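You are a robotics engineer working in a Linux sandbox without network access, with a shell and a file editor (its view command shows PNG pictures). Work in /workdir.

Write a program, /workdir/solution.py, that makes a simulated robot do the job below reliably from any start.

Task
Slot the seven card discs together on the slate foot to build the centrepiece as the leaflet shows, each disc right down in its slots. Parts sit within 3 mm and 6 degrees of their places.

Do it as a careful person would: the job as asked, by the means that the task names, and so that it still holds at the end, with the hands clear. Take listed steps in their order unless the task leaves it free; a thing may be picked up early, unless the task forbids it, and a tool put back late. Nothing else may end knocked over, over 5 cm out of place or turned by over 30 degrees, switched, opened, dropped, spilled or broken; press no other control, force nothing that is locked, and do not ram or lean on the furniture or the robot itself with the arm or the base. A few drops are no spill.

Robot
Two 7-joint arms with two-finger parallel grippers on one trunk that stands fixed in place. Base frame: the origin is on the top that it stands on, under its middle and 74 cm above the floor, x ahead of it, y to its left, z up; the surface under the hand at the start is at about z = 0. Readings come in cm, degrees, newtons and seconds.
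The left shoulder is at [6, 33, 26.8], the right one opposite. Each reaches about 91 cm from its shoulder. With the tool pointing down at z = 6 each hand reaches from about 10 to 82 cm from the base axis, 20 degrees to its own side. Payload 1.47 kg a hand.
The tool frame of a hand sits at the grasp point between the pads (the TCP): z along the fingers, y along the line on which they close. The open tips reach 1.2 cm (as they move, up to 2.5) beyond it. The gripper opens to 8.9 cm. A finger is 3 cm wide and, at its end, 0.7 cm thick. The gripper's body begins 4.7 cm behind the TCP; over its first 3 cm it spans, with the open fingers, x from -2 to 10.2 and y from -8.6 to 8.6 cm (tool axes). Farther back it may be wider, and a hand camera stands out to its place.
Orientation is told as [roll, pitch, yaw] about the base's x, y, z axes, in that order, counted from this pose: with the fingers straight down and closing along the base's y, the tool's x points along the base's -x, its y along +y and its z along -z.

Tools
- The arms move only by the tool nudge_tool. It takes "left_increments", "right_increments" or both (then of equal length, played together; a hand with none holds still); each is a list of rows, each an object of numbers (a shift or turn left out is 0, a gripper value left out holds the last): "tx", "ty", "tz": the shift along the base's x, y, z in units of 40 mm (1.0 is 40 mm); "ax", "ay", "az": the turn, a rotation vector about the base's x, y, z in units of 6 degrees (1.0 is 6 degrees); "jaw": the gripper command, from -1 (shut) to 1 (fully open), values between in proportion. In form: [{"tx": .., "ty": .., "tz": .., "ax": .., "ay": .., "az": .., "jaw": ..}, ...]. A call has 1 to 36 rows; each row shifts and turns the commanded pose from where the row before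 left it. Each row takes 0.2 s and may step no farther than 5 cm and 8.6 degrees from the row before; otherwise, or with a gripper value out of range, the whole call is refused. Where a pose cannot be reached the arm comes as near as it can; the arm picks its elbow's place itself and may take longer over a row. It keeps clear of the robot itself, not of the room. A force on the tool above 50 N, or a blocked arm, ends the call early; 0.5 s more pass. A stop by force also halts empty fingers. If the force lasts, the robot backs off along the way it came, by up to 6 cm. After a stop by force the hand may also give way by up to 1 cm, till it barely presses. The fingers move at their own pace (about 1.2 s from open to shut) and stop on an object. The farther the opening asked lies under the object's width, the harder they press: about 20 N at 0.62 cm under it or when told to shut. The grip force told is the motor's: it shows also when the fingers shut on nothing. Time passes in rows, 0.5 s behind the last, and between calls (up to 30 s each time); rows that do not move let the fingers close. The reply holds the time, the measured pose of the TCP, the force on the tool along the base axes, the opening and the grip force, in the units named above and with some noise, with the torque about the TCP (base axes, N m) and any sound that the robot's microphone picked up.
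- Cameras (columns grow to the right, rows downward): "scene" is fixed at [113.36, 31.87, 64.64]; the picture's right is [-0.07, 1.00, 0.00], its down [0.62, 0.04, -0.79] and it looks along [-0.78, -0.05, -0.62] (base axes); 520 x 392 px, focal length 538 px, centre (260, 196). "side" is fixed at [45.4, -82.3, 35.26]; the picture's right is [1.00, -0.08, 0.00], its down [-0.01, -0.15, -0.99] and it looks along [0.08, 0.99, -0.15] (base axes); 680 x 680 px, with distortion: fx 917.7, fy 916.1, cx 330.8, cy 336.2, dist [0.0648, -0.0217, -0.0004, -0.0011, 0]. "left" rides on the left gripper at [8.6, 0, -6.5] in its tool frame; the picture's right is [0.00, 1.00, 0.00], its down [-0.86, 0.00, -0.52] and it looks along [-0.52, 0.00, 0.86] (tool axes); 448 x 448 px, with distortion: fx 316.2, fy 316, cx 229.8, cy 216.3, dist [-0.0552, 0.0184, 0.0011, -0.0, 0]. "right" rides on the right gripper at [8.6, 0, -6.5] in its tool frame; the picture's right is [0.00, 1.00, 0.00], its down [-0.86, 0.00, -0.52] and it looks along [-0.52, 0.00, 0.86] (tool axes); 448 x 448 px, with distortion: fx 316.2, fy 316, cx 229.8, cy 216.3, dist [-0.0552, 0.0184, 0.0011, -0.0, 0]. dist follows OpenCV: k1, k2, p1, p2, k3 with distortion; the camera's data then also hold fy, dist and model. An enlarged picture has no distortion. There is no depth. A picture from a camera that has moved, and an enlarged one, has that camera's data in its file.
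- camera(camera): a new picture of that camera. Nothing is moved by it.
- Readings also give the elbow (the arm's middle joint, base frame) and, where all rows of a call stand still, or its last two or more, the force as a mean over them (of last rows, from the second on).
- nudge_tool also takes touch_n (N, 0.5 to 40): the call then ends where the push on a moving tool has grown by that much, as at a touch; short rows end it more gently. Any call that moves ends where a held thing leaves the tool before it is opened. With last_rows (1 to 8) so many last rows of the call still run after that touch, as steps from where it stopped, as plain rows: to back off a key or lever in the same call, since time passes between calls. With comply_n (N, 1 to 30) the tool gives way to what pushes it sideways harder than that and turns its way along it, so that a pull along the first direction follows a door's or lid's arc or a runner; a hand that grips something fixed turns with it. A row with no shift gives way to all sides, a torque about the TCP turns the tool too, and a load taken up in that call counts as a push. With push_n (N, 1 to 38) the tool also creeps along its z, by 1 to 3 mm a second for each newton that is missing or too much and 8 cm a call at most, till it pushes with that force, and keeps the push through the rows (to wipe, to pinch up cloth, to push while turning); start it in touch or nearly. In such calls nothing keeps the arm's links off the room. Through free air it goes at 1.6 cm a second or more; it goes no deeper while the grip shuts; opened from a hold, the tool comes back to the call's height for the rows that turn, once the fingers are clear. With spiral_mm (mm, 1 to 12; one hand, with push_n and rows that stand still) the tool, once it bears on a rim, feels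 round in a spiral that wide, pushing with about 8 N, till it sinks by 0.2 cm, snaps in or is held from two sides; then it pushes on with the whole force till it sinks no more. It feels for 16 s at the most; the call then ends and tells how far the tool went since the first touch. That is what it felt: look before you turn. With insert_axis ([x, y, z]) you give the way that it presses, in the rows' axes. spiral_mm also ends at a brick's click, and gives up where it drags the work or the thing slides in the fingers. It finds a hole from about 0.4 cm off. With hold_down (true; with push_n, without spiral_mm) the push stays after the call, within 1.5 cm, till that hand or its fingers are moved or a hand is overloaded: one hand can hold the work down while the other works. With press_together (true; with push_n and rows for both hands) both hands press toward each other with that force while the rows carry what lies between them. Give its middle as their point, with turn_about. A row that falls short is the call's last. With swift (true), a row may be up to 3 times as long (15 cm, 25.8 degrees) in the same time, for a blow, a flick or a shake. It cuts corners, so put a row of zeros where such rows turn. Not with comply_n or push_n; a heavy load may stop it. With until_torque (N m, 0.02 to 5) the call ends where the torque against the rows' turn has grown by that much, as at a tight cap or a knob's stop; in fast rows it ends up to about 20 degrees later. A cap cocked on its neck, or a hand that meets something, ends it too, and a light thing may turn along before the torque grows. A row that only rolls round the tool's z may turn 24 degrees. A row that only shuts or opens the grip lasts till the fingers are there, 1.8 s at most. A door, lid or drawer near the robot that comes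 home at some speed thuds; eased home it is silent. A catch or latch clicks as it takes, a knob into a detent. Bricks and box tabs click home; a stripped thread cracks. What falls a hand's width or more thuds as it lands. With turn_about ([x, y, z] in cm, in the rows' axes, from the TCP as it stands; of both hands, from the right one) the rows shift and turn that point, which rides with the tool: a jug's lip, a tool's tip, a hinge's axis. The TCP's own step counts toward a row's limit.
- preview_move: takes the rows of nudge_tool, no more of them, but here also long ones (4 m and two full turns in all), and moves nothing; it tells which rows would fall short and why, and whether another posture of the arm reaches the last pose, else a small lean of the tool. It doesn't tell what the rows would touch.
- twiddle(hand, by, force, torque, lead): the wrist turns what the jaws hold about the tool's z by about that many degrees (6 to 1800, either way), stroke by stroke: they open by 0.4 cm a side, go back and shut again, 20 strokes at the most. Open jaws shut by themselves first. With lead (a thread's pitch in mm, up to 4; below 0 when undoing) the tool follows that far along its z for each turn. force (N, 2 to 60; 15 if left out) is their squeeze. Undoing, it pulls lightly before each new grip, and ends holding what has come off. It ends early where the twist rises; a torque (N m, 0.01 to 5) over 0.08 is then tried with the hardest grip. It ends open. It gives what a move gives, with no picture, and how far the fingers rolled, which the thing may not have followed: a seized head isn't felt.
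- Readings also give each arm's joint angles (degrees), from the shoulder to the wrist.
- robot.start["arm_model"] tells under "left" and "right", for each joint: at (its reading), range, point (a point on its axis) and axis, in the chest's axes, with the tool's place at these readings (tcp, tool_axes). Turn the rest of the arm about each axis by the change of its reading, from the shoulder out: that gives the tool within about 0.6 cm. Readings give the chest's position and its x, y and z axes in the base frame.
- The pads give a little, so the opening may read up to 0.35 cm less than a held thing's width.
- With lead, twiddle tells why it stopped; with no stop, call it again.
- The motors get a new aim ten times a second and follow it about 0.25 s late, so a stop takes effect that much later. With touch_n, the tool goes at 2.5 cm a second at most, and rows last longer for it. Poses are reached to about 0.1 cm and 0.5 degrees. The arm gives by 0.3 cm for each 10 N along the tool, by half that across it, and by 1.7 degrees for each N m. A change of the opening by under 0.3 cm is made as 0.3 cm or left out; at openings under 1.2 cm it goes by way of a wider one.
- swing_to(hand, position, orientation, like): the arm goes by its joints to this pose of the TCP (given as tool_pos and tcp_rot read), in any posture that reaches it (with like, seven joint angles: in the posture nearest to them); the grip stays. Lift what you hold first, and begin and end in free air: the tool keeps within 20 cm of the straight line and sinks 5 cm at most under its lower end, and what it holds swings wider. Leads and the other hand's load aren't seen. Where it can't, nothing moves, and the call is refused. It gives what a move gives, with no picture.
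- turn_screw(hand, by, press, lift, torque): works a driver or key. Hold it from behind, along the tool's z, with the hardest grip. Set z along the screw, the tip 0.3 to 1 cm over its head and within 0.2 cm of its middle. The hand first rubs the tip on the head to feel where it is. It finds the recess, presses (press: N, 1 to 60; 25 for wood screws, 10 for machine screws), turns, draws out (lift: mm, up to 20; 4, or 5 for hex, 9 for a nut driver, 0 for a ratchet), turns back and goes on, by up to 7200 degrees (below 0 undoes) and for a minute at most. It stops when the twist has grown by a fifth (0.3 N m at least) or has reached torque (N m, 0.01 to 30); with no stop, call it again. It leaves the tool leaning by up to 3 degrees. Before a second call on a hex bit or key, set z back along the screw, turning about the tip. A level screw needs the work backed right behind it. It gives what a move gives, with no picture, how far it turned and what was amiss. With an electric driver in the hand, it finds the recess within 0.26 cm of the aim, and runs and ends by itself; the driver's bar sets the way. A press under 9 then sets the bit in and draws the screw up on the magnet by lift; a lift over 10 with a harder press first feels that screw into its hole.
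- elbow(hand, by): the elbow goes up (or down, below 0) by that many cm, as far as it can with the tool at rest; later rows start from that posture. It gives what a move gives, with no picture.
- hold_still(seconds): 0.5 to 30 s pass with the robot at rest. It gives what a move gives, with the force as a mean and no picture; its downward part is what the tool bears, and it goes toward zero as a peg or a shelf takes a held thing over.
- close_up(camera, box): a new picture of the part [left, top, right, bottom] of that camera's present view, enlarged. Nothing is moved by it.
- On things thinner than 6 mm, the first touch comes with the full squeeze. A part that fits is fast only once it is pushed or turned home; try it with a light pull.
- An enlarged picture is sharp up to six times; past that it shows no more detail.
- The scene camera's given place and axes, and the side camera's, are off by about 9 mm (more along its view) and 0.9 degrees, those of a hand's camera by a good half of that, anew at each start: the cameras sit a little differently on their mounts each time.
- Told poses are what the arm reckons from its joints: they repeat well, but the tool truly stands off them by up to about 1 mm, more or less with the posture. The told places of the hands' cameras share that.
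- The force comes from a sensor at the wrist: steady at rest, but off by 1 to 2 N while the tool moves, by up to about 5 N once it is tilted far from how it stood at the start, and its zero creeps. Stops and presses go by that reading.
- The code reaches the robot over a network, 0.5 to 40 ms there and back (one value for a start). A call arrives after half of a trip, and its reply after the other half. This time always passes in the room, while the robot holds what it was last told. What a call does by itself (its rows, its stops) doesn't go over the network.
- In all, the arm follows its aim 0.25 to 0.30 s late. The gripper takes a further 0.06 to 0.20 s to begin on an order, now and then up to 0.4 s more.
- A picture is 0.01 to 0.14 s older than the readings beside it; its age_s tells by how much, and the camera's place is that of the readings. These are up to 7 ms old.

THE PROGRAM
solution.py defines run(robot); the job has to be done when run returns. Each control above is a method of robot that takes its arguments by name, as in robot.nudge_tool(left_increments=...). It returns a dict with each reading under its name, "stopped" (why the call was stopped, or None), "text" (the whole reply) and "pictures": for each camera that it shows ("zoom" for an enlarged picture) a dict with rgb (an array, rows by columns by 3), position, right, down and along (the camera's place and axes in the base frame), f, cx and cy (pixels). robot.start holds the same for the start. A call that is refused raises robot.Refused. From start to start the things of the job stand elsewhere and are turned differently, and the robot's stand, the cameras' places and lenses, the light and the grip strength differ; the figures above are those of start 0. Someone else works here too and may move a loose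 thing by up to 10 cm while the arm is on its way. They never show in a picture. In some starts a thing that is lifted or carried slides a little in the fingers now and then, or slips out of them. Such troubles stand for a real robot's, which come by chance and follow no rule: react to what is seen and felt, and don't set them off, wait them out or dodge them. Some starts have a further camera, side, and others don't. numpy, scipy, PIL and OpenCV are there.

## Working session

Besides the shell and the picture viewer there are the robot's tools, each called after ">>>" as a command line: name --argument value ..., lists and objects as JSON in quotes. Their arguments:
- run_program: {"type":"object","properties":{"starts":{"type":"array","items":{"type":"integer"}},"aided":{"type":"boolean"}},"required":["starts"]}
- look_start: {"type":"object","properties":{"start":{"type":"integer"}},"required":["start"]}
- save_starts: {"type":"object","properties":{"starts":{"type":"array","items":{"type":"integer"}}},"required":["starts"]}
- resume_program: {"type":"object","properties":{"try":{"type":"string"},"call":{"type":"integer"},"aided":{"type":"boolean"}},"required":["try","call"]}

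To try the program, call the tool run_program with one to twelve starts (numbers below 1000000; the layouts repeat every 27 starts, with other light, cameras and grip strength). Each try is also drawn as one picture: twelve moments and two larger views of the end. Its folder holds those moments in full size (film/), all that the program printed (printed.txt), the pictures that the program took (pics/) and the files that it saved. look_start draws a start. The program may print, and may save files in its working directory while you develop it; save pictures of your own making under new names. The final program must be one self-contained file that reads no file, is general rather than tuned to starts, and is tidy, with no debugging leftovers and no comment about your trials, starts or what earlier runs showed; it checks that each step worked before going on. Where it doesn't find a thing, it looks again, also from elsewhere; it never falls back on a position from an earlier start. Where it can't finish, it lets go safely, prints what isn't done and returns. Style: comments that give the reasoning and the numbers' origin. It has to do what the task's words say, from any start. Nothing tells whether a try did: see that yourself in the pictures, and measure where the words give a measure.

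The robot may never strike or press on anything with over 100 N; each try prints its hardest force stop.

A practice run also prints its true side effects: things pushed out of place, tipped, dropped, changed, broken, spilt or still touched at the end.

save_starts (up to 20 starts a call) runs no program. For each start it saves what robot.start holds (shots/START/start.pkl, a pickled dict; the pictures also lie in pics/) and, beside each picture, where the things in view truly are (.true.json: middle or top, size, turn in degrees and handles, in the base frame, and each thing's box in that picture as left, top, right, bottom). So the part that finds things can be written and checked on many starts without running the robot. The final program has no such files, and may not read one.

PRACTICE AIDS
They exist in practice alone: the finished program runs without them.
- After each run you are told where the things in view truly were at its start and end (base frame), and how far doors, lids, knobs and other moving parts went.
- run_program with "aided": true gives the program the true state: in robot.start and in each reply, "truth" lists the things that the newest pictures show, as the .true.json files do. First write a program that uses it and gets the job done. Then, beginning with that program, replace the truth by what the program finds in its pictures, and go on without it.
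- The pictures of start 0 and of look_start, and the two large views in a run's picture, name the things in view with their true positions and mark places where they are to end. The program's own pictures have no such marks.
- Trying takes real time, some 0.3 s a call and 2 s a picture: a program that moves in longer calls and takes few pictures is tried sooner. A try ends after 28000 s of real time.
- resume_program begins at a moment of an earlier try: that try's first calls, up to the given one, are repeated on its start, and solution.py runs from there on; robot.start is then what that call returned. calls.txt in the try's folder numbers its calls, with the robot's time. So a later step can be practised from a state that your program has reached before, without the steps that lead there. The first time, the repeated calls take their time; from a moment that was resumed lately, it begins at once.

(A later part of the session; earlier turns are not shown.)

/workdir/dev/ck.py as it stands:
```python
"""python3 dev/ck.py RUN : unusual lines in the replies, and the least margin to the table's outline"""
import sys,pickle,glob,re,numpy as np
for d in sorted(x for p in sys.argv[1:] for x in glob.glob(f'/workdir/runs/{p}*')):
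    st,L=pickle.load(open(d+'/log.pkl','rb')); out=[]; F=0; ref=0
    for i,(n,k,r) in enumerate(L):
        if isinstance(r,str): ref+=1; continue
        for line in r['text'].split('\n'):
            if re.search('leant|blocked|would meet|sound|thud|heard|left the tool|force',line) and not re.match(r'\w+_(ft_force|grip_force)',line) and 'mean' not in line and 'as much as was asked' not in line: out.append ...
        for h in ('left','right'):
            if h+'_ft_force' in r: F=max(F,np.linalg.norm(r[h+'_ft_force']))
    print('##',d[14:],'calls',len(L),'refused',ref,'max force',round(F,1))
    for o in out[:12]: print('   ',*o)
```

View /workdir/runs/041_start4/film.png

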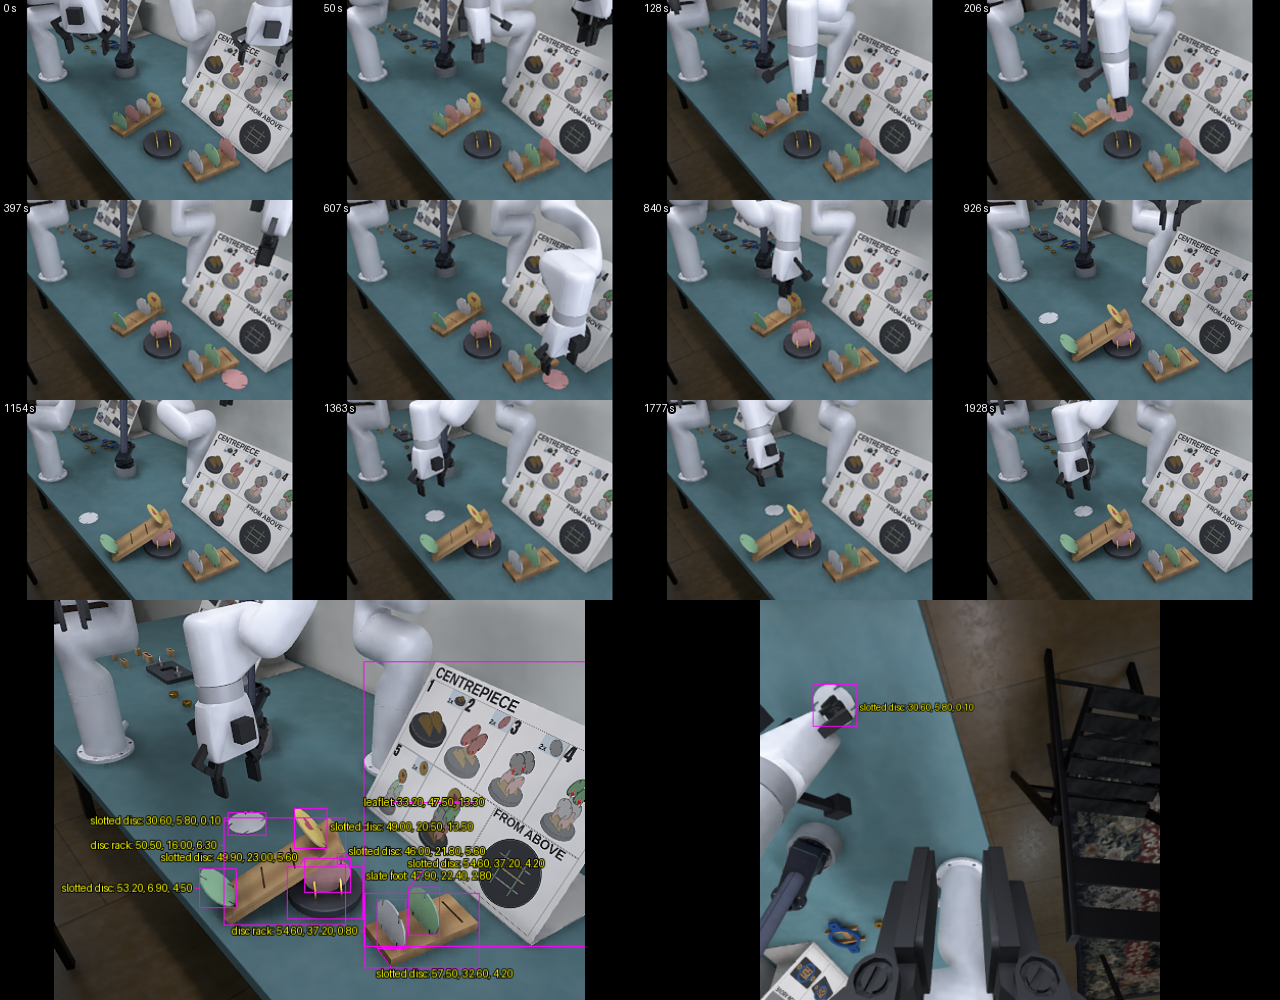

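```bash
cd /workdir; python3 dev/ck.py 041; cat dev/pic.py; cat dev/calls.py; grep -n "" runs/041_start4/full.txt | cut -c1-190 | sed -n 20,200p
```

```text
## 041_start15 calls 793 refused 0 max force 6.3
    382 stopped in row 3 (right hand): the held thing left the tool; the commanded pose is now the measured one
    642 stopped in row 3 (right hand): the held thing left the tool; the commanded pose is now the measured one
## 041_start20 calls 664 refused 0 max force 2.9
    245 heard: thud
    322 stopped in row 1 (right hand): the held thing left the tool; the commanded pose is now the measured one
## 041_start24 calls 1048 refused 9 max force 5.9
    56 heard: thud
    826 heard: thud
    826 stopped (left hand): the held thing left the tool; the commanded pose is now the measured one
## 041_start4 calls 1166 refused 0 max force 7.4
    48 stopped in row 3 (right hand): the held thing left the tool; the commanded pose is now the measured one
    219 stopped in row 3 (left hand): the held thing left the tool; the commanded pose is now the measured one
    244 stopped in row 3 (left hand): the held thing left the tool; the commanded pose is now the measured one
    269 stopped in row 2 (left hand): the held thing left the tool; the commanded pose is now the measured one
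    299 stopped in row 3 (left hand): the held thing left the tool; the commanded pose is now the measured one
    326 stopped in row 3 (left hand): the held thing left the tool; the commanded pose is now the measured one
    352 stopped in row 2 (left hand): the held thing left the tool; the commanded pose is now the measured one
    382 stopped in row 3 (left hand): the held thing left the tool; the commanded pose is now the measured one
    410 stopped in row 1 (left hand): the held thing left the tool; the commanded pose is now the measured one
    430 stopped in row 1 (left hand): the held thing left the tool; the commanded pose is now the measured one
    630 heard: thud
    630 stopped (right hand): the held thing left the tool; the commanded pose is now the measured one
"""python3 dev/pic.py RUN call,call,... [cols] [size] -> view/a.jpg"""
import sys,pickle,glob,os,cv2,numpy as np
d=glob.glob(f'/workdir/runs/{sys.argv[1]}*')[0]
st,L=pickle.load(open(d+'/log.pkl','rb'))
files=iter(sorted((f for f in glob.glob(d+'/pics/*.png') if '/000_' not in f),key=lambda f:int(os.path.basename(f).split('_')[0])))
at={}
for i,(n,k,r) in enumerate(L,1):
    if isinstance(r,str): continue
    for c in r.get('pictures',{}): at[i]=next(files)
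want=[]
for s in sys.argv[2].split(','):
    if '-' in s: a,b=map(int,s.split('-')); want+=[i for i in sorted(at) if a<=i<=b]
    else: want.append(int(s))
cols=int(sys.argv[3]) if len(sys.argv)>3 else 3; size=int(sys.argv[4]) if len(sys.argv)>4 else 450
ims=[]
for i in want:
    im=cv2.imread(at[i]); s=size/max(im.shape[:2]); im=cv2.resize(im,None,fx=s,fy=s,interpolation=cv2.INTER_AREA)
    o=np.zeros((size,size,3),np.uint8); o[:im.shape[0],:im.shape[1]]=im[:size,:size]; cv2.putText(o,str(i),(5,20),0,0.7,(0,255,255),2); ims.append(o)
while len(ims)%cols: ims.append(np.zeros((size,size,3),np.uint8))
cv2.imwrite('/workdir/view/a.jpg',np.vstack([np.hstack(ims[k:k+cols]) for k in range(0,len(ims),cols)])); print(want)
"""python3 dev/calls.py RUN from to"""
import sys,pickle,glob,numpy as np
np.set_printoptions(precision=2,suppress=True,linewidth=200,legacy='1.25')
st,L=pickle.load(open(glob.glob(f'/workdir/runs/{sys.argv[1]}*')[0]+'/log.pkl','rb'))
a,b=int(sys.argv[2]),int(sys.argv[3])
for i,(n,k,r) in enumerate(L,1):
    if not a<=i<=b: continue
    if isinstance(r,str): print(i,n,'REFUSED',r[:200]); continue
    h=k.get('hand') or ('left' if 'left_increments' in k else 'right' if 'right_increments' in k else k.get('camera'))
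    s=f"{i} {r.get('time')} {n} {h or ''} "
    if n=='swing_to': s+=f"-> {np.array(k['position'])} like {np.round(k['like'])} "
    if n=='nudge_tool':
        rows=k[h+'_increments']; s+=f"d{np.array([4*sum(x.get(c,0) for x in rows) for c in ('tx','ty','tz')])} jaw{rows[0].get('jaw','')} "[:60]
    if h in('left','right') and h+'_tool_pos' in r: s+=f"at {r[h+'_tool_pos']} {r[h+'_tcp_rot']} w{r[h+'_gripper_width']} g{r[h+'_grip_force']} F{r[h+'_ft_force']} "
    if n=='swing_to': s+=str(np.round(r[h+'_joint angles']))
    print(s,(r.get('stopped') or '')[:90], r.get('heard') or '')
20:   card [ 0.59  0.09 -0.18] [0, 31, 128, 45] [227, 227, 105, 157]
21:===== pink 29.4
22:choose 18.4 rack for 4 right  tilt 0 route 3.1
23:[3] locate foot [48.04 22.77  0.97] [15.9  0.   0. ] support [0.97] 526 
24:[4] locate foot [47.76 22.91  1.07] [15.9  0.   0. ] support [0.97] 542 
25:[5] locate foot [47.59 22.67  0.97] [16.  0.  0.] support [0.96] 521 
26:[6] locate foot [47.39 22.37  0.88] [16.  0.  0.] support [0.95] 552 
27:[7] locate foot [47.58 22.19  0.97] [16.  0.  0.] support [0.94] 545 
28:calibration right [ 0.03  0.58  0.    0.04 -0.03 -0.06  0.13 -0.42  0.86  0.1   0.61  0.18] 0.011
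29:[8] locate rack for 4 [35.07 12.38 -0.04] [53.7  0.   0. ] support [0.65] 929 
30:[9] measure [37.28 10.75  4.16] [53.7 -2.   0. ] support [0.97] 300 (array([ 0.  ,  0.  ,  0.  ,  0.02, -2.  , -0.  ]), 0.86)
31:   card [ 0.58  0.12 -0.65] [4, 38, 130, 47] [280, 280, 167, 208]
32:[10] measure [37.29 10.72  4.13] [53.6 -2.   0.1] support [0.97, 0.92] 443 (array([-0.01, -0.02, -0.03,  0.03, -0.02, -0.04]), 0.89)
33:   STOPPED 48 nudge_tool stopped in row 3 (right hand): the held thing left the tool; the commanded pose is now the measured one
34:Setback: a pink disc has slipped out of the fingers
35:DEV at call 48 64.1
36:seek (0, 0) 0.42 [37.5  10.52  4.08] [-0.61  0.31 -0.73]
37:[11] trace
38:   closer 0.78 [37.24 10.94  4.82] [ 0.8  -0.6   0.02]
39:[12] trace
40:   swing off 56 [33. -3. 14. 89.  5. 93.  0.] [ 15.  -0. -14.   0.  -1.  -0.   1.]
41:   closer 1.46 [37.28 10.72  4.6 ] [ 0.8  -0.6  -0.01]
42:[13] trace
43:   spins [(3, 498), (-177, 498), (94, 282), (-86, 282)]
44:[14] stray [37.3  10.75  4.21] [-126.4    2.7    0. ] support [0.93, 0.92] 586 (array([ 0.8 , -0.59,  0.  ]), 0.83)
45:===== pink 77.5
46:choose 6.4 loose pink disc right  tilt 0 route 3.1
47:[15] measure [37.32 10.74  4.22] [-126.4    2.8    0. ] support [0.91] 302 (array([-0.01,  0.02,  0.  ,  0.  ,  0.07, -0.02]), 0.82)
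48:[16] measure [37.3  10.75  4.2 ] [-126.4    2.7   -0.1] support [0.91, 1.0] 543 (array([ 0.01, -0.02, -0.01, -0.18, -0.08, -0.  ]), 0.91)
49:DEV drop rack
50:Setback: a pink disc has slipped out of the fingers
51:DEV at call 76 102.1
52:seek (0, 0) 0.55 [38.93 10.04  4.86] [0.22 0.61 0.76]
53:[17] trace
54:   closer 1.37 [39.06  9.26  4.33] [-0.52  0.1   0.85]
55:[18] trace
56:   closer 1.89 [39.39  8.97  3.36] [-0.39  0.31  0.87]
57:[19] trace
58:   spins [(174, 500), (-6, 500), (2, 204), (-178, 204)]
59:[20] stray [39.42  8.91  3.41] [ 55.6 170.9  58.4] support [1.0, 0.89] 570 (array([-0.43,  0.3 ,  0.85]), 0.87)
60:===== pink 115.5
61:choose 77.9 loose pink disc right rim tilt 2 route 53.6
62:[21] locate foot [47.74 21.95  0.1 ] [16.  0.  0.] support [0.93] 555 
63:[22] locate foot [48.11 21.87  0.01] [16.1  0.   0. ] support [0.94] 569 
64:[23] locate foot [48.29 22.17  0.11] [16.1  0.   0. ] support [0.96] 418 
65:[24] locate foot [48.43 22.48  0.13] [16.  0.  0.] support [0.95] 560 
66:[25] locate foot [48.19 22.77  0.12] [16.1  0.   0. ] support [0.94] 554 
67:calibration left [ 0.02 -0.05 -0.    0.09 -0.15  0.19 -0.12  0.21  0.29 -0.27 -0.23 -0.3 ] 0.041
68:[26] measure [39.42  8.92  3.38] [ 55.8 170.6  58.3] support [0.99] 236 (array([-0.  , -0.02,  0.02,  0.04, -0.12, -0.13]), 0.95)
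69:[27] measure [39.42  8.93  3.38] [ 55.7 170.7  58.4] support [0.99, 0.96] 473 (array([-0.  ,  0.  ,  0.01, -0.07, -0.  ,  0.09]), 0.94)
70:[28] in fingers [-0.01  0.01  1.09] [-90.2  -9.5 -60.5] support [0.96] 276 
71:   meeting 41.8 6 3.7 270 32
72:[29] in fingers [-0.07 -0.06  1.07] [-90.4  -9.7 -60.5] support [0.93] 282 
73:[30] in fingers [-0.03  0.03  2.7 ] [   0.  -174.8    0. ] support [0.92] 74 
74:[31] locate foot [47.88 22.41  0.02] [16.3  0.   0. ] support [0.94] 539 
75:[32] locate foot [47.78 22.44 -0.01] [16.2  0.   0. ] support [0.93] 450 
76:   in plane [-0.08  0.03  3.23] [0.9  0.9  0.9  0.15]
77:   in plane slots [-0.08  0.03  3.23] [   0.  -174.4    0. ] [0.03 0.11 0.52 0.54 0.53 0.92 0.92 0.42 0.43 0.01 0.  ]
78:   aimed [-0.08  0.03  3.23] -174.4
79:[33] in fingers [-0.08 -0.01  3.23] [   0.  -174.4    0. ] support [0.94] 71 
80:[34] locate foot [47.88 22.41  0.04] [16.3  0.   0. ] support [0.95] 511 
81:[35] locate foot [47.75 22.43 -0.01] [16.2  0.   0. ] support [0.94] 354 
82:   in plane [-0.1  -0.01  3.22] [0.93 0.93 0.21 0.1 ]
83:   in plane slots [-0.09 -0.01  3.22] [   0.  -174.4    0. ] [0.01 0.05 0.34 0.35 0.87 0.87 0.87 0.38 0.39 0.   0.01]
84:   aimed [-0.09 -0.01  3.22] -174.4
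85:   lowered True [ 0.04 -0.01 -0.01] [-0.2, 0.0, 0.9]
86:[36] locate foot [47.82 22.45 -0.01] [16.1  0.   0. ] support [0.85] 227 
87:CHECK pink [-0.03 -0.03 -0.02] [ 0.01 -0.26  0.19] 0.94 0.74
88:===== pink 224.0
89:choose 7.7 rack for 3 left  tilt 0 route 4.2
90:[37] locate rack for 3 [54.5  37.27  0.04] [33.2  0.   0. ] support [0.66] 614 
91:[38] measure [51.53 41.85  4.29] [33.1 -2.  -0.1] support [0.95] 265 (array([ 0.02, -0.04,  0.05, -0.1 , -1.98, -0.07]), 0.87)
92:   card [ 0.58  0.1  -0.22] [0, 29, 124, 43] [239, 239, 124, 172]
93:[39] measure [51.48 41.88  4.23] [33.2 -2.  -0.1] support [0.95, 0.93] 401 (array([-0.03,  0.04, -0.06,  0.02,  0.01,  0.11]), 0.87)
94:DEV drop rack
95:Setback: a pink disc has slipped out of the fingers
96:DEV at call 177 250.3
97:seek (0, 0) 0.49 [49.96 43.7   0.3 ] [ 0.12 -0.06  0.99]
98:[40] trace
99:   closer 0.99 [50.13 44.24  1.7 ] [-0.08  0.05 -1.  ]
100:[41] trace
101:   closer 1.36 [50.04 44.21  1.38] [0.   0.09 1.  ]
102:[42] trace
103:   spins [(43, 424), (-137, 427), (50, 134), (-130, 136)]
104:[43] stray [49.93 44.35  1.69] [  30.6 -167.8   87.3] support [0.78, 0.87] 665 (array([-0.02,  0.04,  1.  ]), 0.81)
105:===== pink 262.1
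106:shift 62.3 left  [44.86 41.98  3.79] tilt 21 [9.53 5.5  0.  ]
107:Setback: a pink disc had to be shifted
108:DEV at call 196 284.5
109:seek (0, 0) 0.46 [57.17 46.3   1.07] [ 0.04  0.21 -0.98]
110:[44] trace
111:   closer 1.01 [57.33 46.13  0.56] [ 0.05 -0.13  0.99]
112:[45] trace
113:   closer 1.55 [57.34 46.    0.17] [ 0.04 -0.04  1.  ]
114:[46] trace
115:   spins [(-41, 548), (139, 548), (132, 214), (-48, 212)]
116:[47] stray [57.51 45.97  0.11] [ -43.4 -135.8   89.5] support [0.99, 0.83] 666 (array([0.01, 0.01, 1.  ]), 0.85)
117:===== pink 296.5
118:choose 138.0 loose pink disc left rim tilt 2 route 116.2
119:choose 138.5 loose pink disc left rim tilt 2 route 116.2
120:prop 21.2 left [57.51 45.97  2.15] [58.05 42.88  3.09] 3
121:[48] measure [57.54 46.04  0.23] [-172.8   -6.6   89.9] support [0.94] 335 (array([-0.03,  0.12,  0.06, -0.47, -0.1 , -0.37]), 0.85)
122:[49] measure [57.53 45.99  0.21] [107.6  73.2  89.8] support [0.89, 0.81] 664 (array([ 0.01, -0.02, -0.05, -0.04,  0.15, -0.15]), 0.84)
123:   STOPPED 219 nudge_tool stopped in row 3 (left hand): the held thing left the tool; the commanded pose is now the measured one
124:Setback: a pink disc has slipped out of the fingers
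125:DEV at call 219 316.6
126:seek (0, 0) 0.53 [57.65 45.78  0.54] [-0.04  0.24  0.97]
127:[50] trace
128:   closer 1.1 [57.66 45.68  0.8 ] [-0.04  0.03  1.  ]
129:[51] trace
130:   closer 1.54 [57.44 45.67  0.13] [ 0.04 -0.02  1.  ]
131:[52] trace
132:   spins [(115, 429), (-65, 429), (122, 164), (-58, 164)]
133:[53] stray [57.52 45.78  0.14] [-132.8  134.1   89.5] support [0.79, 0.94] 607 (array([ 0.01, -0.01,  1.  ]), 0.82)
134:===== pink 329.7
135:choose 138.0 loose pink disc left rim tilt 2 route 116.2
136:choose 138.5 loose pink disc left rim tilt 2 route 116.2
137:prop 21.0 left [57.52 45.78  2.15] [58.05 42.88  3.09] 3
138:[54] measure [57.54 45.78  0.23] [ 124.8 -123.6   89.8] support [0.94] 335 (array([ 0.02,  0.09, -0.  , -0.25, -0.07,  0.51]), 0.83)
139:[55] measure [57.54 45.76  0.21] [ 134.7 -133.5   89.7] support [0.96, 0.85] 665 (array([-0.01, -0.02,  0.02,  0.17,  0.02,  0.18]), 0.86)
140:   STOPPED 244 nudge_tool stopped in row 3 (left hand): the held thing left the tool; the commanded pose is now the measured one
141:Setback: a pink disc has slipped out of the fingers
142:DEV at call 244 352.4
143:seek (0, 0) 0.61 [58.74 44.08  0.95] [-0.06  0.35  0.93]
144:[56] trace
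145:   closer 1.24 [58.58 44.08  0.25] [0.04 0.11 0.99]
146:[57] trace
147:   closer 1.87 [58.59 43.94  0.22] [ 0.03 -0.1   0.99]
148:[58] trace
149:   spins [(163, 490), (-17, 488), (170, 175), (-10, 177)]
150:[59] stray [58.61 44.08  0.14] [-123.8  123.3   89.5] support [0.81, 0.9] 686 (array([ 0.01, -0.01,  1.  ]), 0.83)
151:===== pink 366.0
152:choose 138.0 loose pink disc left rim tilt 2 route 116.2
153:choose 138.5 loose pink disc left rim tilt 2 route 116.2
154:prop 19.4 left [58.61 44.08  2.15] [58.05 42.88  3.09] 3
155:[60] measure [58.65 44.11  0.23] [ 129.7 -130.    89.9] support [0.92] 335 (array([ 0.04,  0.09, -0.03, -0.23,  0.12,  0.53]), 0.77)
156:[61] measure [58.63 44.08  0.19] [ 132.3 -132.6   89.7] support [0.95, 0.83] 666 (array([-0.02, -0.04,  0.02,  0.21,  0.01,  0.23]), 0.83)
157:   STOPPED 269 nudge_tool stopped in row 2 (left hand): the held thing left the tool; the commanded pose is now the measured one
158:Setback: a pink disc has slipped out of the fingers
159:DEV at call 269 388.9
160:seek (0, 0) 0.66 [58.84 43.84  0.59] [ 0.15 -0.17  0.97]
161:[62] trace
162:   closer 1.31 [58.79 43.78  0.56] [ 0.09 -0.11  0.99]
163:[63] trace
164:   closer 2.01 [58.73 43.76  0.2 ] [0.11 0.04 0.99]
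165:[64] trace
166:   spins [(68, 464), (-112, 464), (158, 162), (-22, 162)]
167:[65] stray [58.82 43.74  0.14] [-57.9  56.9  89.6] support [0.9, 0.78] 680 (array([0.01, 0.  , 1.  ]), 0.82)
168:===== pink 404.8
169:choose 138.0 loose pink disc left rim tilt 2 route 116.2
170:choose 138.5 loose pink disc left rim tilt 2 route 116.2
171:prop 19.5 left [58.82 43.74  2.15] [58.05 42.88  3.09] 3
172:[66] measure [58.82 43.77  0.25] [-136.9  135.7   90. ] support [0.93] 333 (array([-0.  ,  0.1 , -0.03,  0.22, -0.16,  0.32]), 0.81)
173:[67] measure [58.81 43.74  0.19] [ 135.  -136.1   89.8] support [0.94, 0.83] 666 (array([-0.02, -0.06,  0.03,  0.13,  0.06,  0.12]), 0.82)
174:   STOPPED 299 nudge_tool stopped in row 3 (left hand): the held thing left the tool; the commanded pose is now the measured one
175:Setback: a pink disc has slipped out of the fingers
176:DEV at call 299 430.4
177:seek (0, 0) 0.66 [58.92 43.66  0.66] [-0.12  0.09  0.99]
178:[68] trace
179:   closer 1.35 [58.94 43.72  0.56] [-0.01  0.02  1.  ]
180:[69] trace
181:   closer 1.99 [58.97 43.68  0.36] [0.06 0.02 1.  ]
182:[70] trace
183:   spins [(-105, 470), (75, 469), (68, 175), (-112, 171)]
184:[71] stray [58.79 43.73  0.16] [ -61.  -120.3   89.6] support [0.8, 0.89] 678 (array([0.01, 0.  , 1.  ]), 0.82)
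185:===== pink 445.2
186:choose 138.0 loose pink disc left rim tilt 2 route 116.2
187:choose 138.5 loose pink disc left rim tilt 2 route 116.2
188:prop 19.6 left [58.79 43.73  2.15] [58.05 42.88  3.09] 3
189:[72] measure [58.8  43.77  0.22] [93.4 85.2 89.9] support [0.93] 331 (array([-0.01,  0.06,  0.03, -0.22, -0.1 , -0.44]), 0.81)
190:[73] measure [58.8  43.73  0.21] [122.3  56.3  89.7] support [0.92, 0.82] 664 (array([ 0.  , -0.01, -0.03, -0.14,  0.06, -0.21]), 0.81)
191:   STOPPED 326 nudge_tool stopped in row 3 (left hand): the held thing left the tool; the commanded pose is now the measured one
192:Setback: a pink disc has slipped out of the fingers
193:DEV at call 326 468.2
194:seek (0, 0) 0.65 [58.69 43.9   0.54] [-0.03  0.23  0.97]
195:[74] trace
196:   closer 1.34 [58.76 43.92  0.6 ] [-0.01  0.08  1.  ]
197:[75] trace
198:   closer 1.98 [58.82 43.86  0.42] [0.07 0.01 1.  ]
199:[76] trace
200:   spins [(78, 416), (-102, 416), (167, 194), (-13, 196)]
```

```bash
cd /workdir; awk '/DEV drop rack/{n++} n>=3' runs/041_start4/full.txt | cut -c1-190 | sed -n 1,62p; python3 dev/calls.py 041_start4 560 632 | cut -c1-220 | grep -v "hold_still\|close_up\|camera"; python3 dev/pic.py 041_start4 545-632 5 300
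```

```text
DEV drop rack
Setback: a grey disc has slipped out of the fingers
DEV at call 545 809.2
seek (0, 0) 0.63 [32.57 14.22  4.93] [ 0.83 -0.55  0.09]
[114] trace
   closer 1.61 [32.71 14.09  5.11] [ 0.81 -0.58  0.08]
[115] trace
   closer 2.29 [32.41 14.22  4.62] [-0.78  0.62 -0.11]
[116] trace
   spins [(-3, 444), (177, 443), (-175, 184), (-10, 179)]
[117] stray [32.41 14.21  4.23] [53.6 -2.2 -6.7] support [0.89, 0.9] 562 (array([-0.8 ,  0.59, -0.12]), 0.94)
===== grey 823.3
choose 9.9 loose grey disc right  tilt 7 route 3.3
[118] measure [32.38 14.26  4.17] [53.5 -2.2 -6.4] support [0.92] 298 (array([ 0.01,  0.07, -0.06,  0.24, -0.02, -0.11]), 0.89)
[119] measure [32.37 14.26  4.17] [53.5 -2.3 -6.5] support [0.92, 0.99] 441 (array([-0.  ,  0.  , -0.  , -0.05, -0.05, -0.01]), 0.91)
[120] in fingers [-0.02 -0.07  2.74] [  -0.  -177.8    0. ] support [1.0] 166 
[121] locate foot [47.86 22.45 -0.  ] [16.3  0.   0. ] support [0.45] 765 
Setback: the foot is not where it was
DEV at call 574 851.9
find foot 0 1.85 -0.02 [48.39 22.9 ] 14
   seen 0.61 [48.89 22.4 ] 14
[122] locate foot [48.02 22.44  0.15] [16.6  0.   0. ] support [0.89] 873 
   parts [0.96, 0.94, 0.85, 0.88]
[123] in fingers [-0.02 -0.06  2.74] [  -0.  -177.8    0. ] support [1.0] 135 
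[124] locate foot [47.86 22.45 -0.  ] [16.3  0.   0. ] support [0.4] 789 
Setback: the foot is not where it was
DEV at call 589 867.8
find foot 0 1.7 -0.01 [47.52 22.44] 17
   seen 0.64 [47.52 22.44] 12
[125] locate foot [48.01 22.39  0.16] [16.5  0.   0. ] support [0.91] 868 
   parts [0.94, 0.92, 0.88, 0.92]
[126] in fingers [-0.02 -0.04  2.74] [  -0.  -177.8    0. ] support [0.97] 132 
[127] locate foot [47.85 22.43  0.01] [16.3  0.   0. ] support [0.44] 779 
Setback: the foot is not where it was
DEV at call 604 883.1
find foot 0 1.68 0.39 [48.01 22.89] 12
   seen 0.59 [48.01 22.89] 17
[128] locate foot [47.99 22.43  0.18] [16.  0.  0.] support [0.41] 891 
[129] locate foot [47.78 22.55  0.14] [12.8  0.   0. ] support [0.35] 879 
[130] locate foot [48.78 21.4   1.11] [42.6  0.   0. ] support [0.22] 865 
[131] locate foot [49.37 23.76  0.97] [-8.9  0.   0. ] support [0.2] 874 
[132] locate foot [48.39 21.33  0.3 ] [42.1  0.   0. ] support [0.21] 866 
[133] locate foot [49.28 21.4   1.07] [-52.   0.   0.] support [0.22] 904 
[134] locate foot [48.72 23.28  0.08] [90.9  0.   0. ] support [0.25] 931 
[135] locate foot [46.89 23.65  0.9 ] [-73.7   0.    0. ] support [0.21] 960 
[136] locate foot [48.06 23.2  -0.95] [92.3  0.   0. ] support [0.28] 760 
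[137] locate foot [47.98 23.2  -1.18] [-87.6   0.    0. ] support [0.28] 731 
[138] locate foot [47.65 22.59 -1.31] [101.7   0.    0. ] support [0.31] 715 
[139] locate foot [49.44 23.56  0.3 ] [-96.1   0.    0. ] support [0.24] 896 
[140] locate foot [49.27 21.4   1.06] [128.   0.   0.] support [0.22] 903 
[141] locate foot [48.4  21.33  0.3 ] [-137.9    0.     0. ] support [0.21] 866 
[142] locate foot [49.57 23.95  1.19] [168.   0.   0.] support [0.18] 875 
[143] locate foot [48.39 21.33  0.3 ] [-137.9    0.     0. ] support [0.22] 866 
[144] locate foot [47.78 22.55  0.13] [-167.2    0.     0. ] support [0.34] 879 
[145] locate foot [47.98 22.43  0.17] [-164.    0.    0.] support [0.41] 891 
   parts [0.57, 0.78, 0.23, 0.39]
find foot 1 0.87 0.22 [47.51 18.89] 17
   seen 0.25 [49.51 18.89] -43
[146] locate foot [48.08 20.96  0.24] [-29.   0.   0.] support [0.15] 859 
[147] locate foot [50.56 20.26 -0.39] [-76.4   0.    0. ] support [0.21] 771 
[148] locate foot [47.99 19.97  0.42] [-9.3  0.   0. ] support [0.16] 874 
[149] locate foot [50.77 19.83  0.08] [-76.2   0.    0. ] support [0.18] 879 
561 832.8 nudge_tool right d[0 0 0] jaw-0.5955056179775281 at [37.4, 13.64, 25.22] [0.3, -0.1, 173.6] w1.8 g0.1 F[0.3, -0.1, -0.4]   
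562 834.8 swing_to left -> [48.22 44.29 42.46] like [-15.  -5.   0.  90.   0.  95.   0.] at [48.22, 44.24, 42.42] [0.0, 0.1, -165.1] w1.83 g0.1 F[0.4, -0.3, 0.6] [-7. -5. -8. 90. -1. 95.  1.]  
563 836.6 swing_to right -> [31.72 14.74 18.32] like [ 64.  17.  -0. 103.  -7.  62.  14.] at [31.73, 14.73, 18.33] [6.2, 0.1, -126.4] w1.8 g0.1 F[-0.2, -0.1, -0.4] [ 64.  17.  -0. 103.  -7.  61.  14.]  
564 840.0 nudge_tool right d[-0.01  0.01 -7.01] jaw at [31.73, 14.69, 11.31] [6.5, -0.1, -126.5] w1.8 g0.2 F[0.1, -0.1, -0.4]   
565 841.3 nudge_tool right d[-0.    0.03  0.01] jaw at [31.72, 14.77, 11.32] [6.5, -0.1, -126.5] w1.8 g0.0 F[0.3, -0.2, -0.1]   
568 844.9 nudge_tool right d[ 0.42 -0.34 -4.46] jaw at [32.14, 14.4, 6.83] [6.5, -0.2, -126.5] w1.8 g0.0 F[0.0, -0.2, -0.2]   
569 846.2 nudge_tool right d[0 0 0] jaw-1.0 at [32.14, 14.45, 6.89] [6.9, 0.1, -126.5] w0.23 g24.4 F[-0.2, 0.0, 0.1]   
570 847.6 nudge_tool right d[0. 0. 2.] jaw at [32.1, 14.42, 8.95] [6.8, 0.2, -126.5] w0.23 g24.8 F[0.1, 0.0, -1.6]   
571 848.8 nudge_tool right d[0. 0. 7.] jaw at [32.11, 14.34, 15.81] [6.8, 0.1, -126.6] w0.23 g24.3 F[0.4, 0.2, -1.7]   
572 850.9 swing_to right -> [48.57 20.52 18.95] like [51. 54. -0. 43.  1. 85. 34.] at [48.61, 20.54, 18.93] [0.1, -2.1, -163.4] w0.23 g24.7 F[0.4, -0.4, -1.7] [51. 54. -0. 43.  2. 85. 34.]  
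575 853.2 nudge_tool right d[0. 0. 3.] jaw at [48.6, 20.52, 21.93] [0.1, -2.1, -163.4] w0.23 g23.7 F[0.2, -0.1, -2.1]   
576 854.2 nudge_tool right d[ 0.    0.   16.07] jaw at [48.55, 20.43, 22.66] [0.1, -2.0, -163.4] w0.23 g24.4 F[-0.2, -0.5, -2.1]   
580 857.6 swing_to right -> [28.43 -4.88 57.65] like [ 57.   2.  -7.  51.   2. 128.  34.] at [28.44, -4.81, 57.62] [0.3, -2.1, -163.5] w0.23 g24.0 F[0.0, -0.2, -1.6] [ 51.   2.   0.  51.   1. 128.  35.]  
581 859.9 swing_to right -> [27.85  4.83 42.46] like [60. -5.  0. 90.  0. 95.  0.] at [27.82, 4.87, 42.45] [-0.2, 0.0, -120.1] w0.23 g24.2 F[0.3, -0.3, -1.8] [54. -5.  5. 90.  1. 95. -0.]  
582 862.0 swing_to left -> [60.03 25.79 38.  ] like [ 8. 16. -0. 72.  0. 92. 22.] at [60.06, 25.97, 38.02] [0.0, 0.1, -166.0] w1.83 g0.0 F[0.3, -0.5, 0.4] [ 5. 16.  3. 72. -1. 92. 22.]  
586 864.9 swing_to left -> [48.22 44.29 42.46] like [-15.  -5.   0.  90.   0.  95.   0.] at [48.13, 44.47, 42.51] [0.0, -0.1, -165.2] w1.83 g0.1 F[0.4, -0.2, 0.1] [-8. -5. -7. 90. -1. 95.  0.]  
587 866.8 swing_to right -> [48.73 20.49 18.94] like [51. 54.  1. 42.  0. 86. 34.] at [48.75, 20.49, 18.99] [0.0, -2.0, -163.4] w0.23 g24.4 F[-0.2, -0.2, -1.6] [51. 54. -1. 43.  2. 85. 34.]  
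590 869.1 nudge_tool right d[0. 0. 3.] jaw at [48.72, 20.49, 21.94] [0.0, -2.1, -163.3] w0.23 g24.7 F[-0.2, 0.0, -1.9]   
591 870.2 nudge_tool right d[ 0.    0.   16.06] jaw at [48.65, 20.44, 22.77] [-0.1, -2.0, -163.3] w0.23 g24.7 F[0.4, -0.4, -1.7]   
595 873.6 swing_to right -> [28.44 -4.89 57.78] like [ 54.   2.  -4.  51.   2. 128.  34.] at [28.45, -4.81, 57.74] [0.0, -1.9, -163.4] w0.23 g25.1 F[0.7, -0.4, -1.7] [ 50.   2.   1.  51.   1. 128.  35.]  
596 875.9 swing_to right -> [27.85  4.83 42.46] like [60. -5.  0. 90.  0. 95.  0.] at [27.87, 4.81, 42.52] [0.1, 0.1, -119.9] w0.23 g24.5 F[0.2, -0.3, -2.2] [53. -5.  6. 90.  0. 95. -1.]  
597 877.1 swing_to left -> [59.19 19.66 38.  ] like [13. 17.  2. 71. -1. 93.  1.] at [59.19, 19.72, 38.0] [-0.1, -0.3, 166.4] w1.83 g0.1 F[0.2, -1.4, 0.4] [12. 17.  2. 70. -1. 93.  1.]  
601 880.0 swing_to left -> [48.22 44.29 42.46] like [-15.  -5.   0.  90.   0.  95.   0.] at [48.11, 44.53, 42.52] [0.1, 0.3, -164.9] w1.83 g0.0 F[0.2, -0.5, 0.5] [-15.  -5.  -1.  90.   0.  95.  -0.]  
602 882.1 swing_to right -> [48.72 20.45 18.94] like [51. 54.  1. 43.  1. 85. 34.] at [48.77, 20.52, 18.92] [0.1, -2.3, -163.4] w0.23 g24.3 F[-0.2, -0.2, -1.8] [51. 54.  0. 42.  1. 86. 34.]  
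605 884.4 nudge_tool right d[0. 0. 3.] jaw at [48.71, 20.42, 21.99] [0.1, -2.3, -163.4] w0.23 g24.4 F[0.2, -0.3, -1.1]   
606 885.2 nudge_tool right d[ 0.    0.   16.01] jaw at [48.63, 20.31, 22.66] [0.1, -2.1, -163.4] w0.23 g24.8 F[0.2, -0.8, -0.6]   
610 888.8 swing_to right -> [28.48 -4.92 57.65] like [ 55.   2.  -5.  51.   2. 129.  34.] at [28.55, -4.84, 57.64] [0.3, -2.1, -163.3] w0.23 g24.3 F[0.1, 0.0, -0.5] [ 50.   2.   0.  51.   1. 129.  35.]  
611 891.1 swing_to right -> [27.85  4.83 42.46] like [60. -5.  0. 90.  0. 95.  0.] at [27.84, 4.79, 42.48] [-0.1, 0.0, -120.0] w0.23 g24.6 F[0.0, -0.1, 0.0] [54. -5.  6. 90.  1. 95. -0.]  
612 892.4 swing_to left -> [59.77 25.29 38.  ] like [ 6. 15.  2. 73. -1. 92. 20.] at [59.78, 25.29, 38.04] [-0.2, -0.1, -168.7] w1.83 g0.0 F[0.7, -0.3, 0.4] [ 6. 16.  3. 72. -1. 92. 20.]  
616 898.3 swing_to right -> [ 43.85 -11.17  42.46] like [30. -5.  0. 90.  0. 95.  0.] at [43.99, -11.31, 42.43] [0.0, 0.1, -150.1] w0.23 g24.3 F[0.4, 0.1, -0.5] [38. -5. -8. 90. -1. 95.  0.]  
617 900.7 swing_to left -> [56.22 10.64 38.  ] like [ 24.  17.   0.  70.  -0.  93. -20.] at [56.22, 10.67, 37.99] [-0.1, -0.2, 136.4] w1.83 g0.1 F[0.3, 0.0, 0.5] [ 23.  17.   2.  70.  -1.  93. -19.]  
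621 906.9 swing_to right -> [ 48.22 -21.71  42.46] like [15. -5.  0. 90.  0. 95.  0.] at [48.28, -21.77, 42.48] [-0.2, 0.0, -164.9] w0.23 g24.4 F[0.1, -0.3, -0.2] [21. -5. -5. 90. -0. 95.  0.]  
622 908.9 swing_to left -> [43.71 11.69 38.  ] like [ 30.  -8.  -1. 101.  -0.  87. -82.] at [43.68, 11.74, 37.97] [-0.2, -0.1, 68.9] w1.83 g0.0 F[0.1, -0.8, 0.4] [ 30.  -8.  -0. 101.  -0.  87. -82.]  
626 918.9 swing_to left -> [49.89 33.56 41.94] like [ 30.  -5. -30.  90.   0.  95.   0.] at [49.86, 33.49, 41.97] [2.3, -0.9, 180.0] w1.83 g0.1 F[0.3, -0.7, 0.4] [ 24.  -5. -24.  90.   0.  95.  -0.]  
627 921.2 swing_to right -> [ 6.04 11.14 38.  ] like [59. -7. 29. 99.  3. 88. 24.] at [6.14, 11.11, 38.0] [0.0, 0.0, -117.6] w0.23 g24.3 F[0.2, -0.1, -0.5] [58. -8. 30. 99.  4. 87. 24.]  
630 926.2 swing_to right -> [ 41.88 -30.24  46.  ] like [-12. -18.  12.  96.   4. 102.   8.] at [33.35, -3.14, 41.93] [0.4, -0.3, -152.2] w0.0 g22.9 F[2.0, -1.1, -2.5] [ 24. -12.  20.  97.   4.  95.  16.] stopped (right 
[550, 553, 556, 560, 567, 574, 577, 578, 579, 584, 585, 589, 592, 593, 594, 599, 600, 604, 607, 608, 609, 614, 615, 619, 620, 624, 625, 629, 631, 632]
```

View /workdir/view/a.jpg

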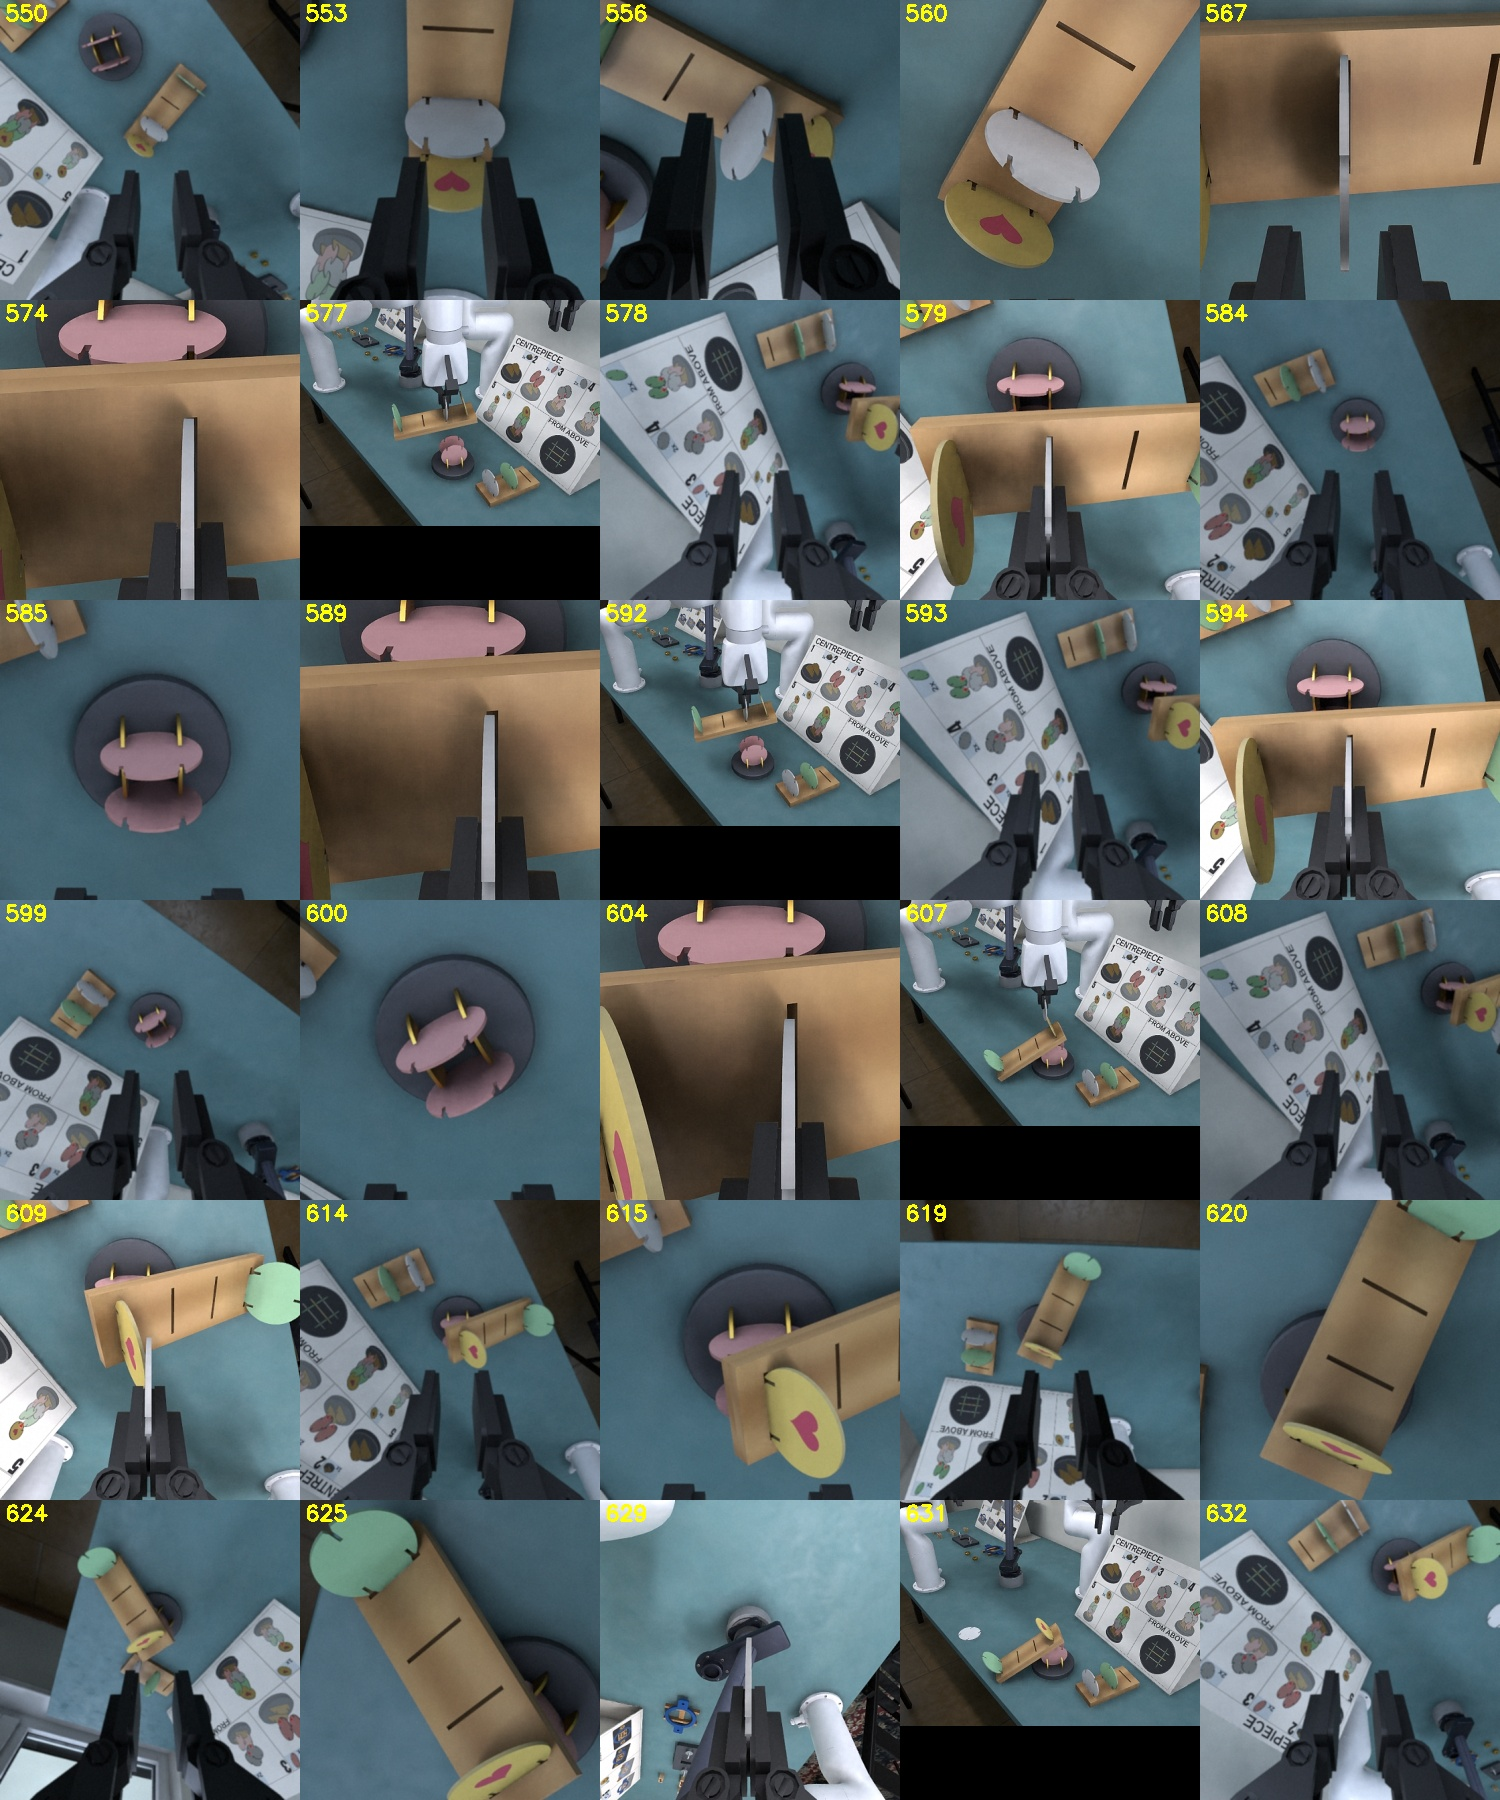

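```bash
cd /workdir; awk '/DEV drop tower/{n++} n>=2' runs/041_start24/full.txt | cut -c1-190 | sed -n 1,75p; python3 dev/pic.py 041_start24 285-400 5 300
```

```text
DEV drop tower
Setback: a grey disc has slipped out of the fingers
DEV at call 284 426.7
seek (0, 0) 0.59 [13.33  3.9   2.1 ] [ 0.1  -0.34 -0.94]
[64] trace
   closer 1.3 [13.18  3.84  1.98] [-0.1   0.33  0.94]
[65] trace
   closer 2.05 [13.15  3.86  1.83] [-0.1   0.35  0.93]
[66] trace
   spins [(5, 400), (-175, 399), (95, 156), (-85, 143)]
[67] stray [12.95  3.86  1.5 ] [28.9 -6.5 66.1] support [0.65, 1.0] 638 (array([-0.2 ,  0.35,  0.91]), 0.81)
===== grey 446.5
choose 129.1 loose grey disc right rim tilt 9 route 53.7
[68] measure [12.95  3.88  1.53] [29.3 -7.  66.7] support [1.0] 276 (array([ 0.  ,  0.03, -0.  ,  0.62, -0.15,  0.08]), 0.95)
[69] measure [12.96  3.85  1.49] [29.  -6.7 66.4] support [1.0, 0.99] 527 (array([-0.  , -0.05,  0.01, -0.26, -0.01, -0.09]), 0.96)
[70] in fingers [ 0.05 -0.    1.14] [-92.3 156.2 -60.6] support [0.96] 262 
   meeting 51.8 8 3.7 382 15
[71] in fingers [-0.23 -0.03  1.19] [-89.6 157.9 -63.4] support [0.94] 282 
[72] in fingers [0.03 0.06 2.67] [-180.   157.6    0. ] support [0.91] 127 
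[73] locate foot [16.45 -2.81  0.07] [93.9  0.   0. ] support [0.56] 568 
[74] locate foot [16.31 -2.82 -0.16] [94.  0.  0.] support [0.58] 838 
   in plane [-0.01  0.06  2.51] [0.66 0.67 0.22 0.23]
   in plane slots [0.02 0.06 2.51] [-180.   157.3    0. ] [0.   0.   0.34 0.35 0.85 0.85 0.31 0.37 0.3  0.08 0.24]
   aimed [0.02 0.06 2.51] -157.3
[75] in fingers [0.02 0.02 2.51] [-180.   157.3    0. ] support [0.93] 125 
[76] locate foot [16.48 -2.82  0.07] [93.8  0.   0. ] support [0.42] 442 
Setback: the foot is not where it was
DEV at call 351 528.8
find foot 0 0.6 0.16 [15.95 -2.81] 101
   seen 0.56 [16.45 -3.31] 94
[77] locate foot [16.52 -2.75  0.05] [94.  0.  0.] support [0.6] 895 
[78] locate foot [16.95 -1.56 -1.23] [82.5  0.   0. ] support [0.41] 702 
[79] locate foot [16.38 -2.72  0.52] [99.4  0.   0. ] support [0.38] 879 
[80] locate foot [18.26 -2.24 -1.15] [48.6  0.   0. ] support [0.33] 727 
[81] locate foot [16.61 -1.75  0.24] [127.5   0.    0. ] support [0.27] 857 
[82] locate foot [15.89 -1.88 -1.94] [18.6  0.   0. ] support [0.33] 629 
[83] locate foot [15.05 -3.49 -0.17] [152.1   0.    0. ] support [0.32] 794 
[84] locate foot [16.51 -2.52 -0.45] [4.5 0.  0. ] support [0.47] 806 
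[85] locate foot [16.38 -2.45 -1.35] [-173.5    0.     0. ] support [0.35] 707 
[86] locate foot [16.59 -3.48  0.65] [4.7 0.  0. ] support [0.45] 955 
[87] locate foot [16.51 -2.52 -0.45] [-175.5    0.     0. ] support [0.47] 806 
[88] locate foot [14.92 -3.06 -0.57] [-30.7   0.    0. ] support [0.3] 760 
[89] locate foot [15.89 -1.88 -1.94] [-161.4    0.     0. ] support [0.33] 629 
[90] locate foot [14.98 -1.48 -0.83] [-57.8   0.    0. ] support [0.23] 730 
[91] locate foot [18.4  -2.22 -1.45] [-134.9    0.     0. ] support [0.35] 696 
[92] locate foot [15.74 -1.52 -1.44] [-73.1   0.    0. ] support [0.42] 694 
[93] locate foot [16.95 -1.57 -1.22] [-97.4   0.    0. ] support [0.4] 703 
[94] locate foot [16.52 -2.75  0.05] [-86.   0.   0.] support [0.6] 895 
   parts [1.0, 0.86, 0.44, 0.49]
[95] in fingers [0.02 0.   2.51] [180.  157.3   0. ] support [0.88] 125 
[96] locate foot [16.5  -2.79  0.07] [93.7  0.   0. ] support [0.53] 548 
Setback: the foot is not where it was
DEV at call 366 553.4
find foot 0 0.67 0.13 [16.02 -2.25] 79
   seen 0.61 [16.52 -2.25] 94
[97] locate foot [16.55 -2.76  0.05] [94.  0.  0.] support [0.56] 875 
[98] locate foot [16.6  -2.24 -1.32] [89.5  0.   0. ] support [0.38] 700 
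[99] locate foot [16.64 -2.87  0.83] [99.2  0.   0. ] support [0.4] 874 
[100] locate foot [17.63 -2.66  0.25] [67.7  0.   0. ] support [0.31] 877 
[101] locate foot [15.69  0.05 -0.98] [123.9   0.    0. ] support [0.27] 724 
[102] locate foot [15.57 -0.55  0.65] [25.5  0.   0. ] support [0.32] 914 
[103] locate foot [15.08 -3.14 -0.92] [150.3   0.    0. ] support [0.29] 738 
[104] locate foot [16.38 -3.21  0.7 ] [10.3  0.   0. ] support [0.34] 926 
[105] locate foot [16.37 -3.27 -0.06] [-170.    0.    0.] support [0.33] 827 
[106] locate foot [16.41 -3.33  0.56] [10.  0.  0.] support [0.35] 928 
[107] locate foot [16.4  -3.32  0.55] [-170.    0.    0.] support [0.35] 928 
[108] locate foot [15.09 -3.16 -0.9 ] [-29.6   0.    0. ] support [0.3] 739 
[109] locate foot [15.53 -0.46  0.32] [-154.2    0.     0. ] support [0.31] 915 
[110] locate foot [15.7   0.03 -0.95] [-56.2   0.    0. ] support [0.27] 725 
[111] locate foot [17.66 -2.74  0.38] [-110.8    0.     0. ] support [0.28] 878 
[112] locate foot [16.64 -2.87  0.84] [-80.8   0.    0. ] support [0.4] 874 
[113] locate foot [16.25 -1.66 -1.57] [-90.3   0.    0. ] support [0.4] 671 
[114] locate foot [16.55 -2.76  0.05] [-86.   0.   0.] support [0.56] 875 
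   parts [0.86, 0.88, 0.39, 0.49]
   swing off 376 [ 81.   4.  -2. 118.  -3.  81.  -6.] [-12.  -0.  13.   0.  -1.  -0.   1.]
[291, 294, 298, 301, 311, 320, 329, 345, 348, 351, 355, 356, 357, 362, 363, 366, 369, 370, 371, 374, 375, 378, 381, 384, 388, 389, 390, 394, 395, 398]
```

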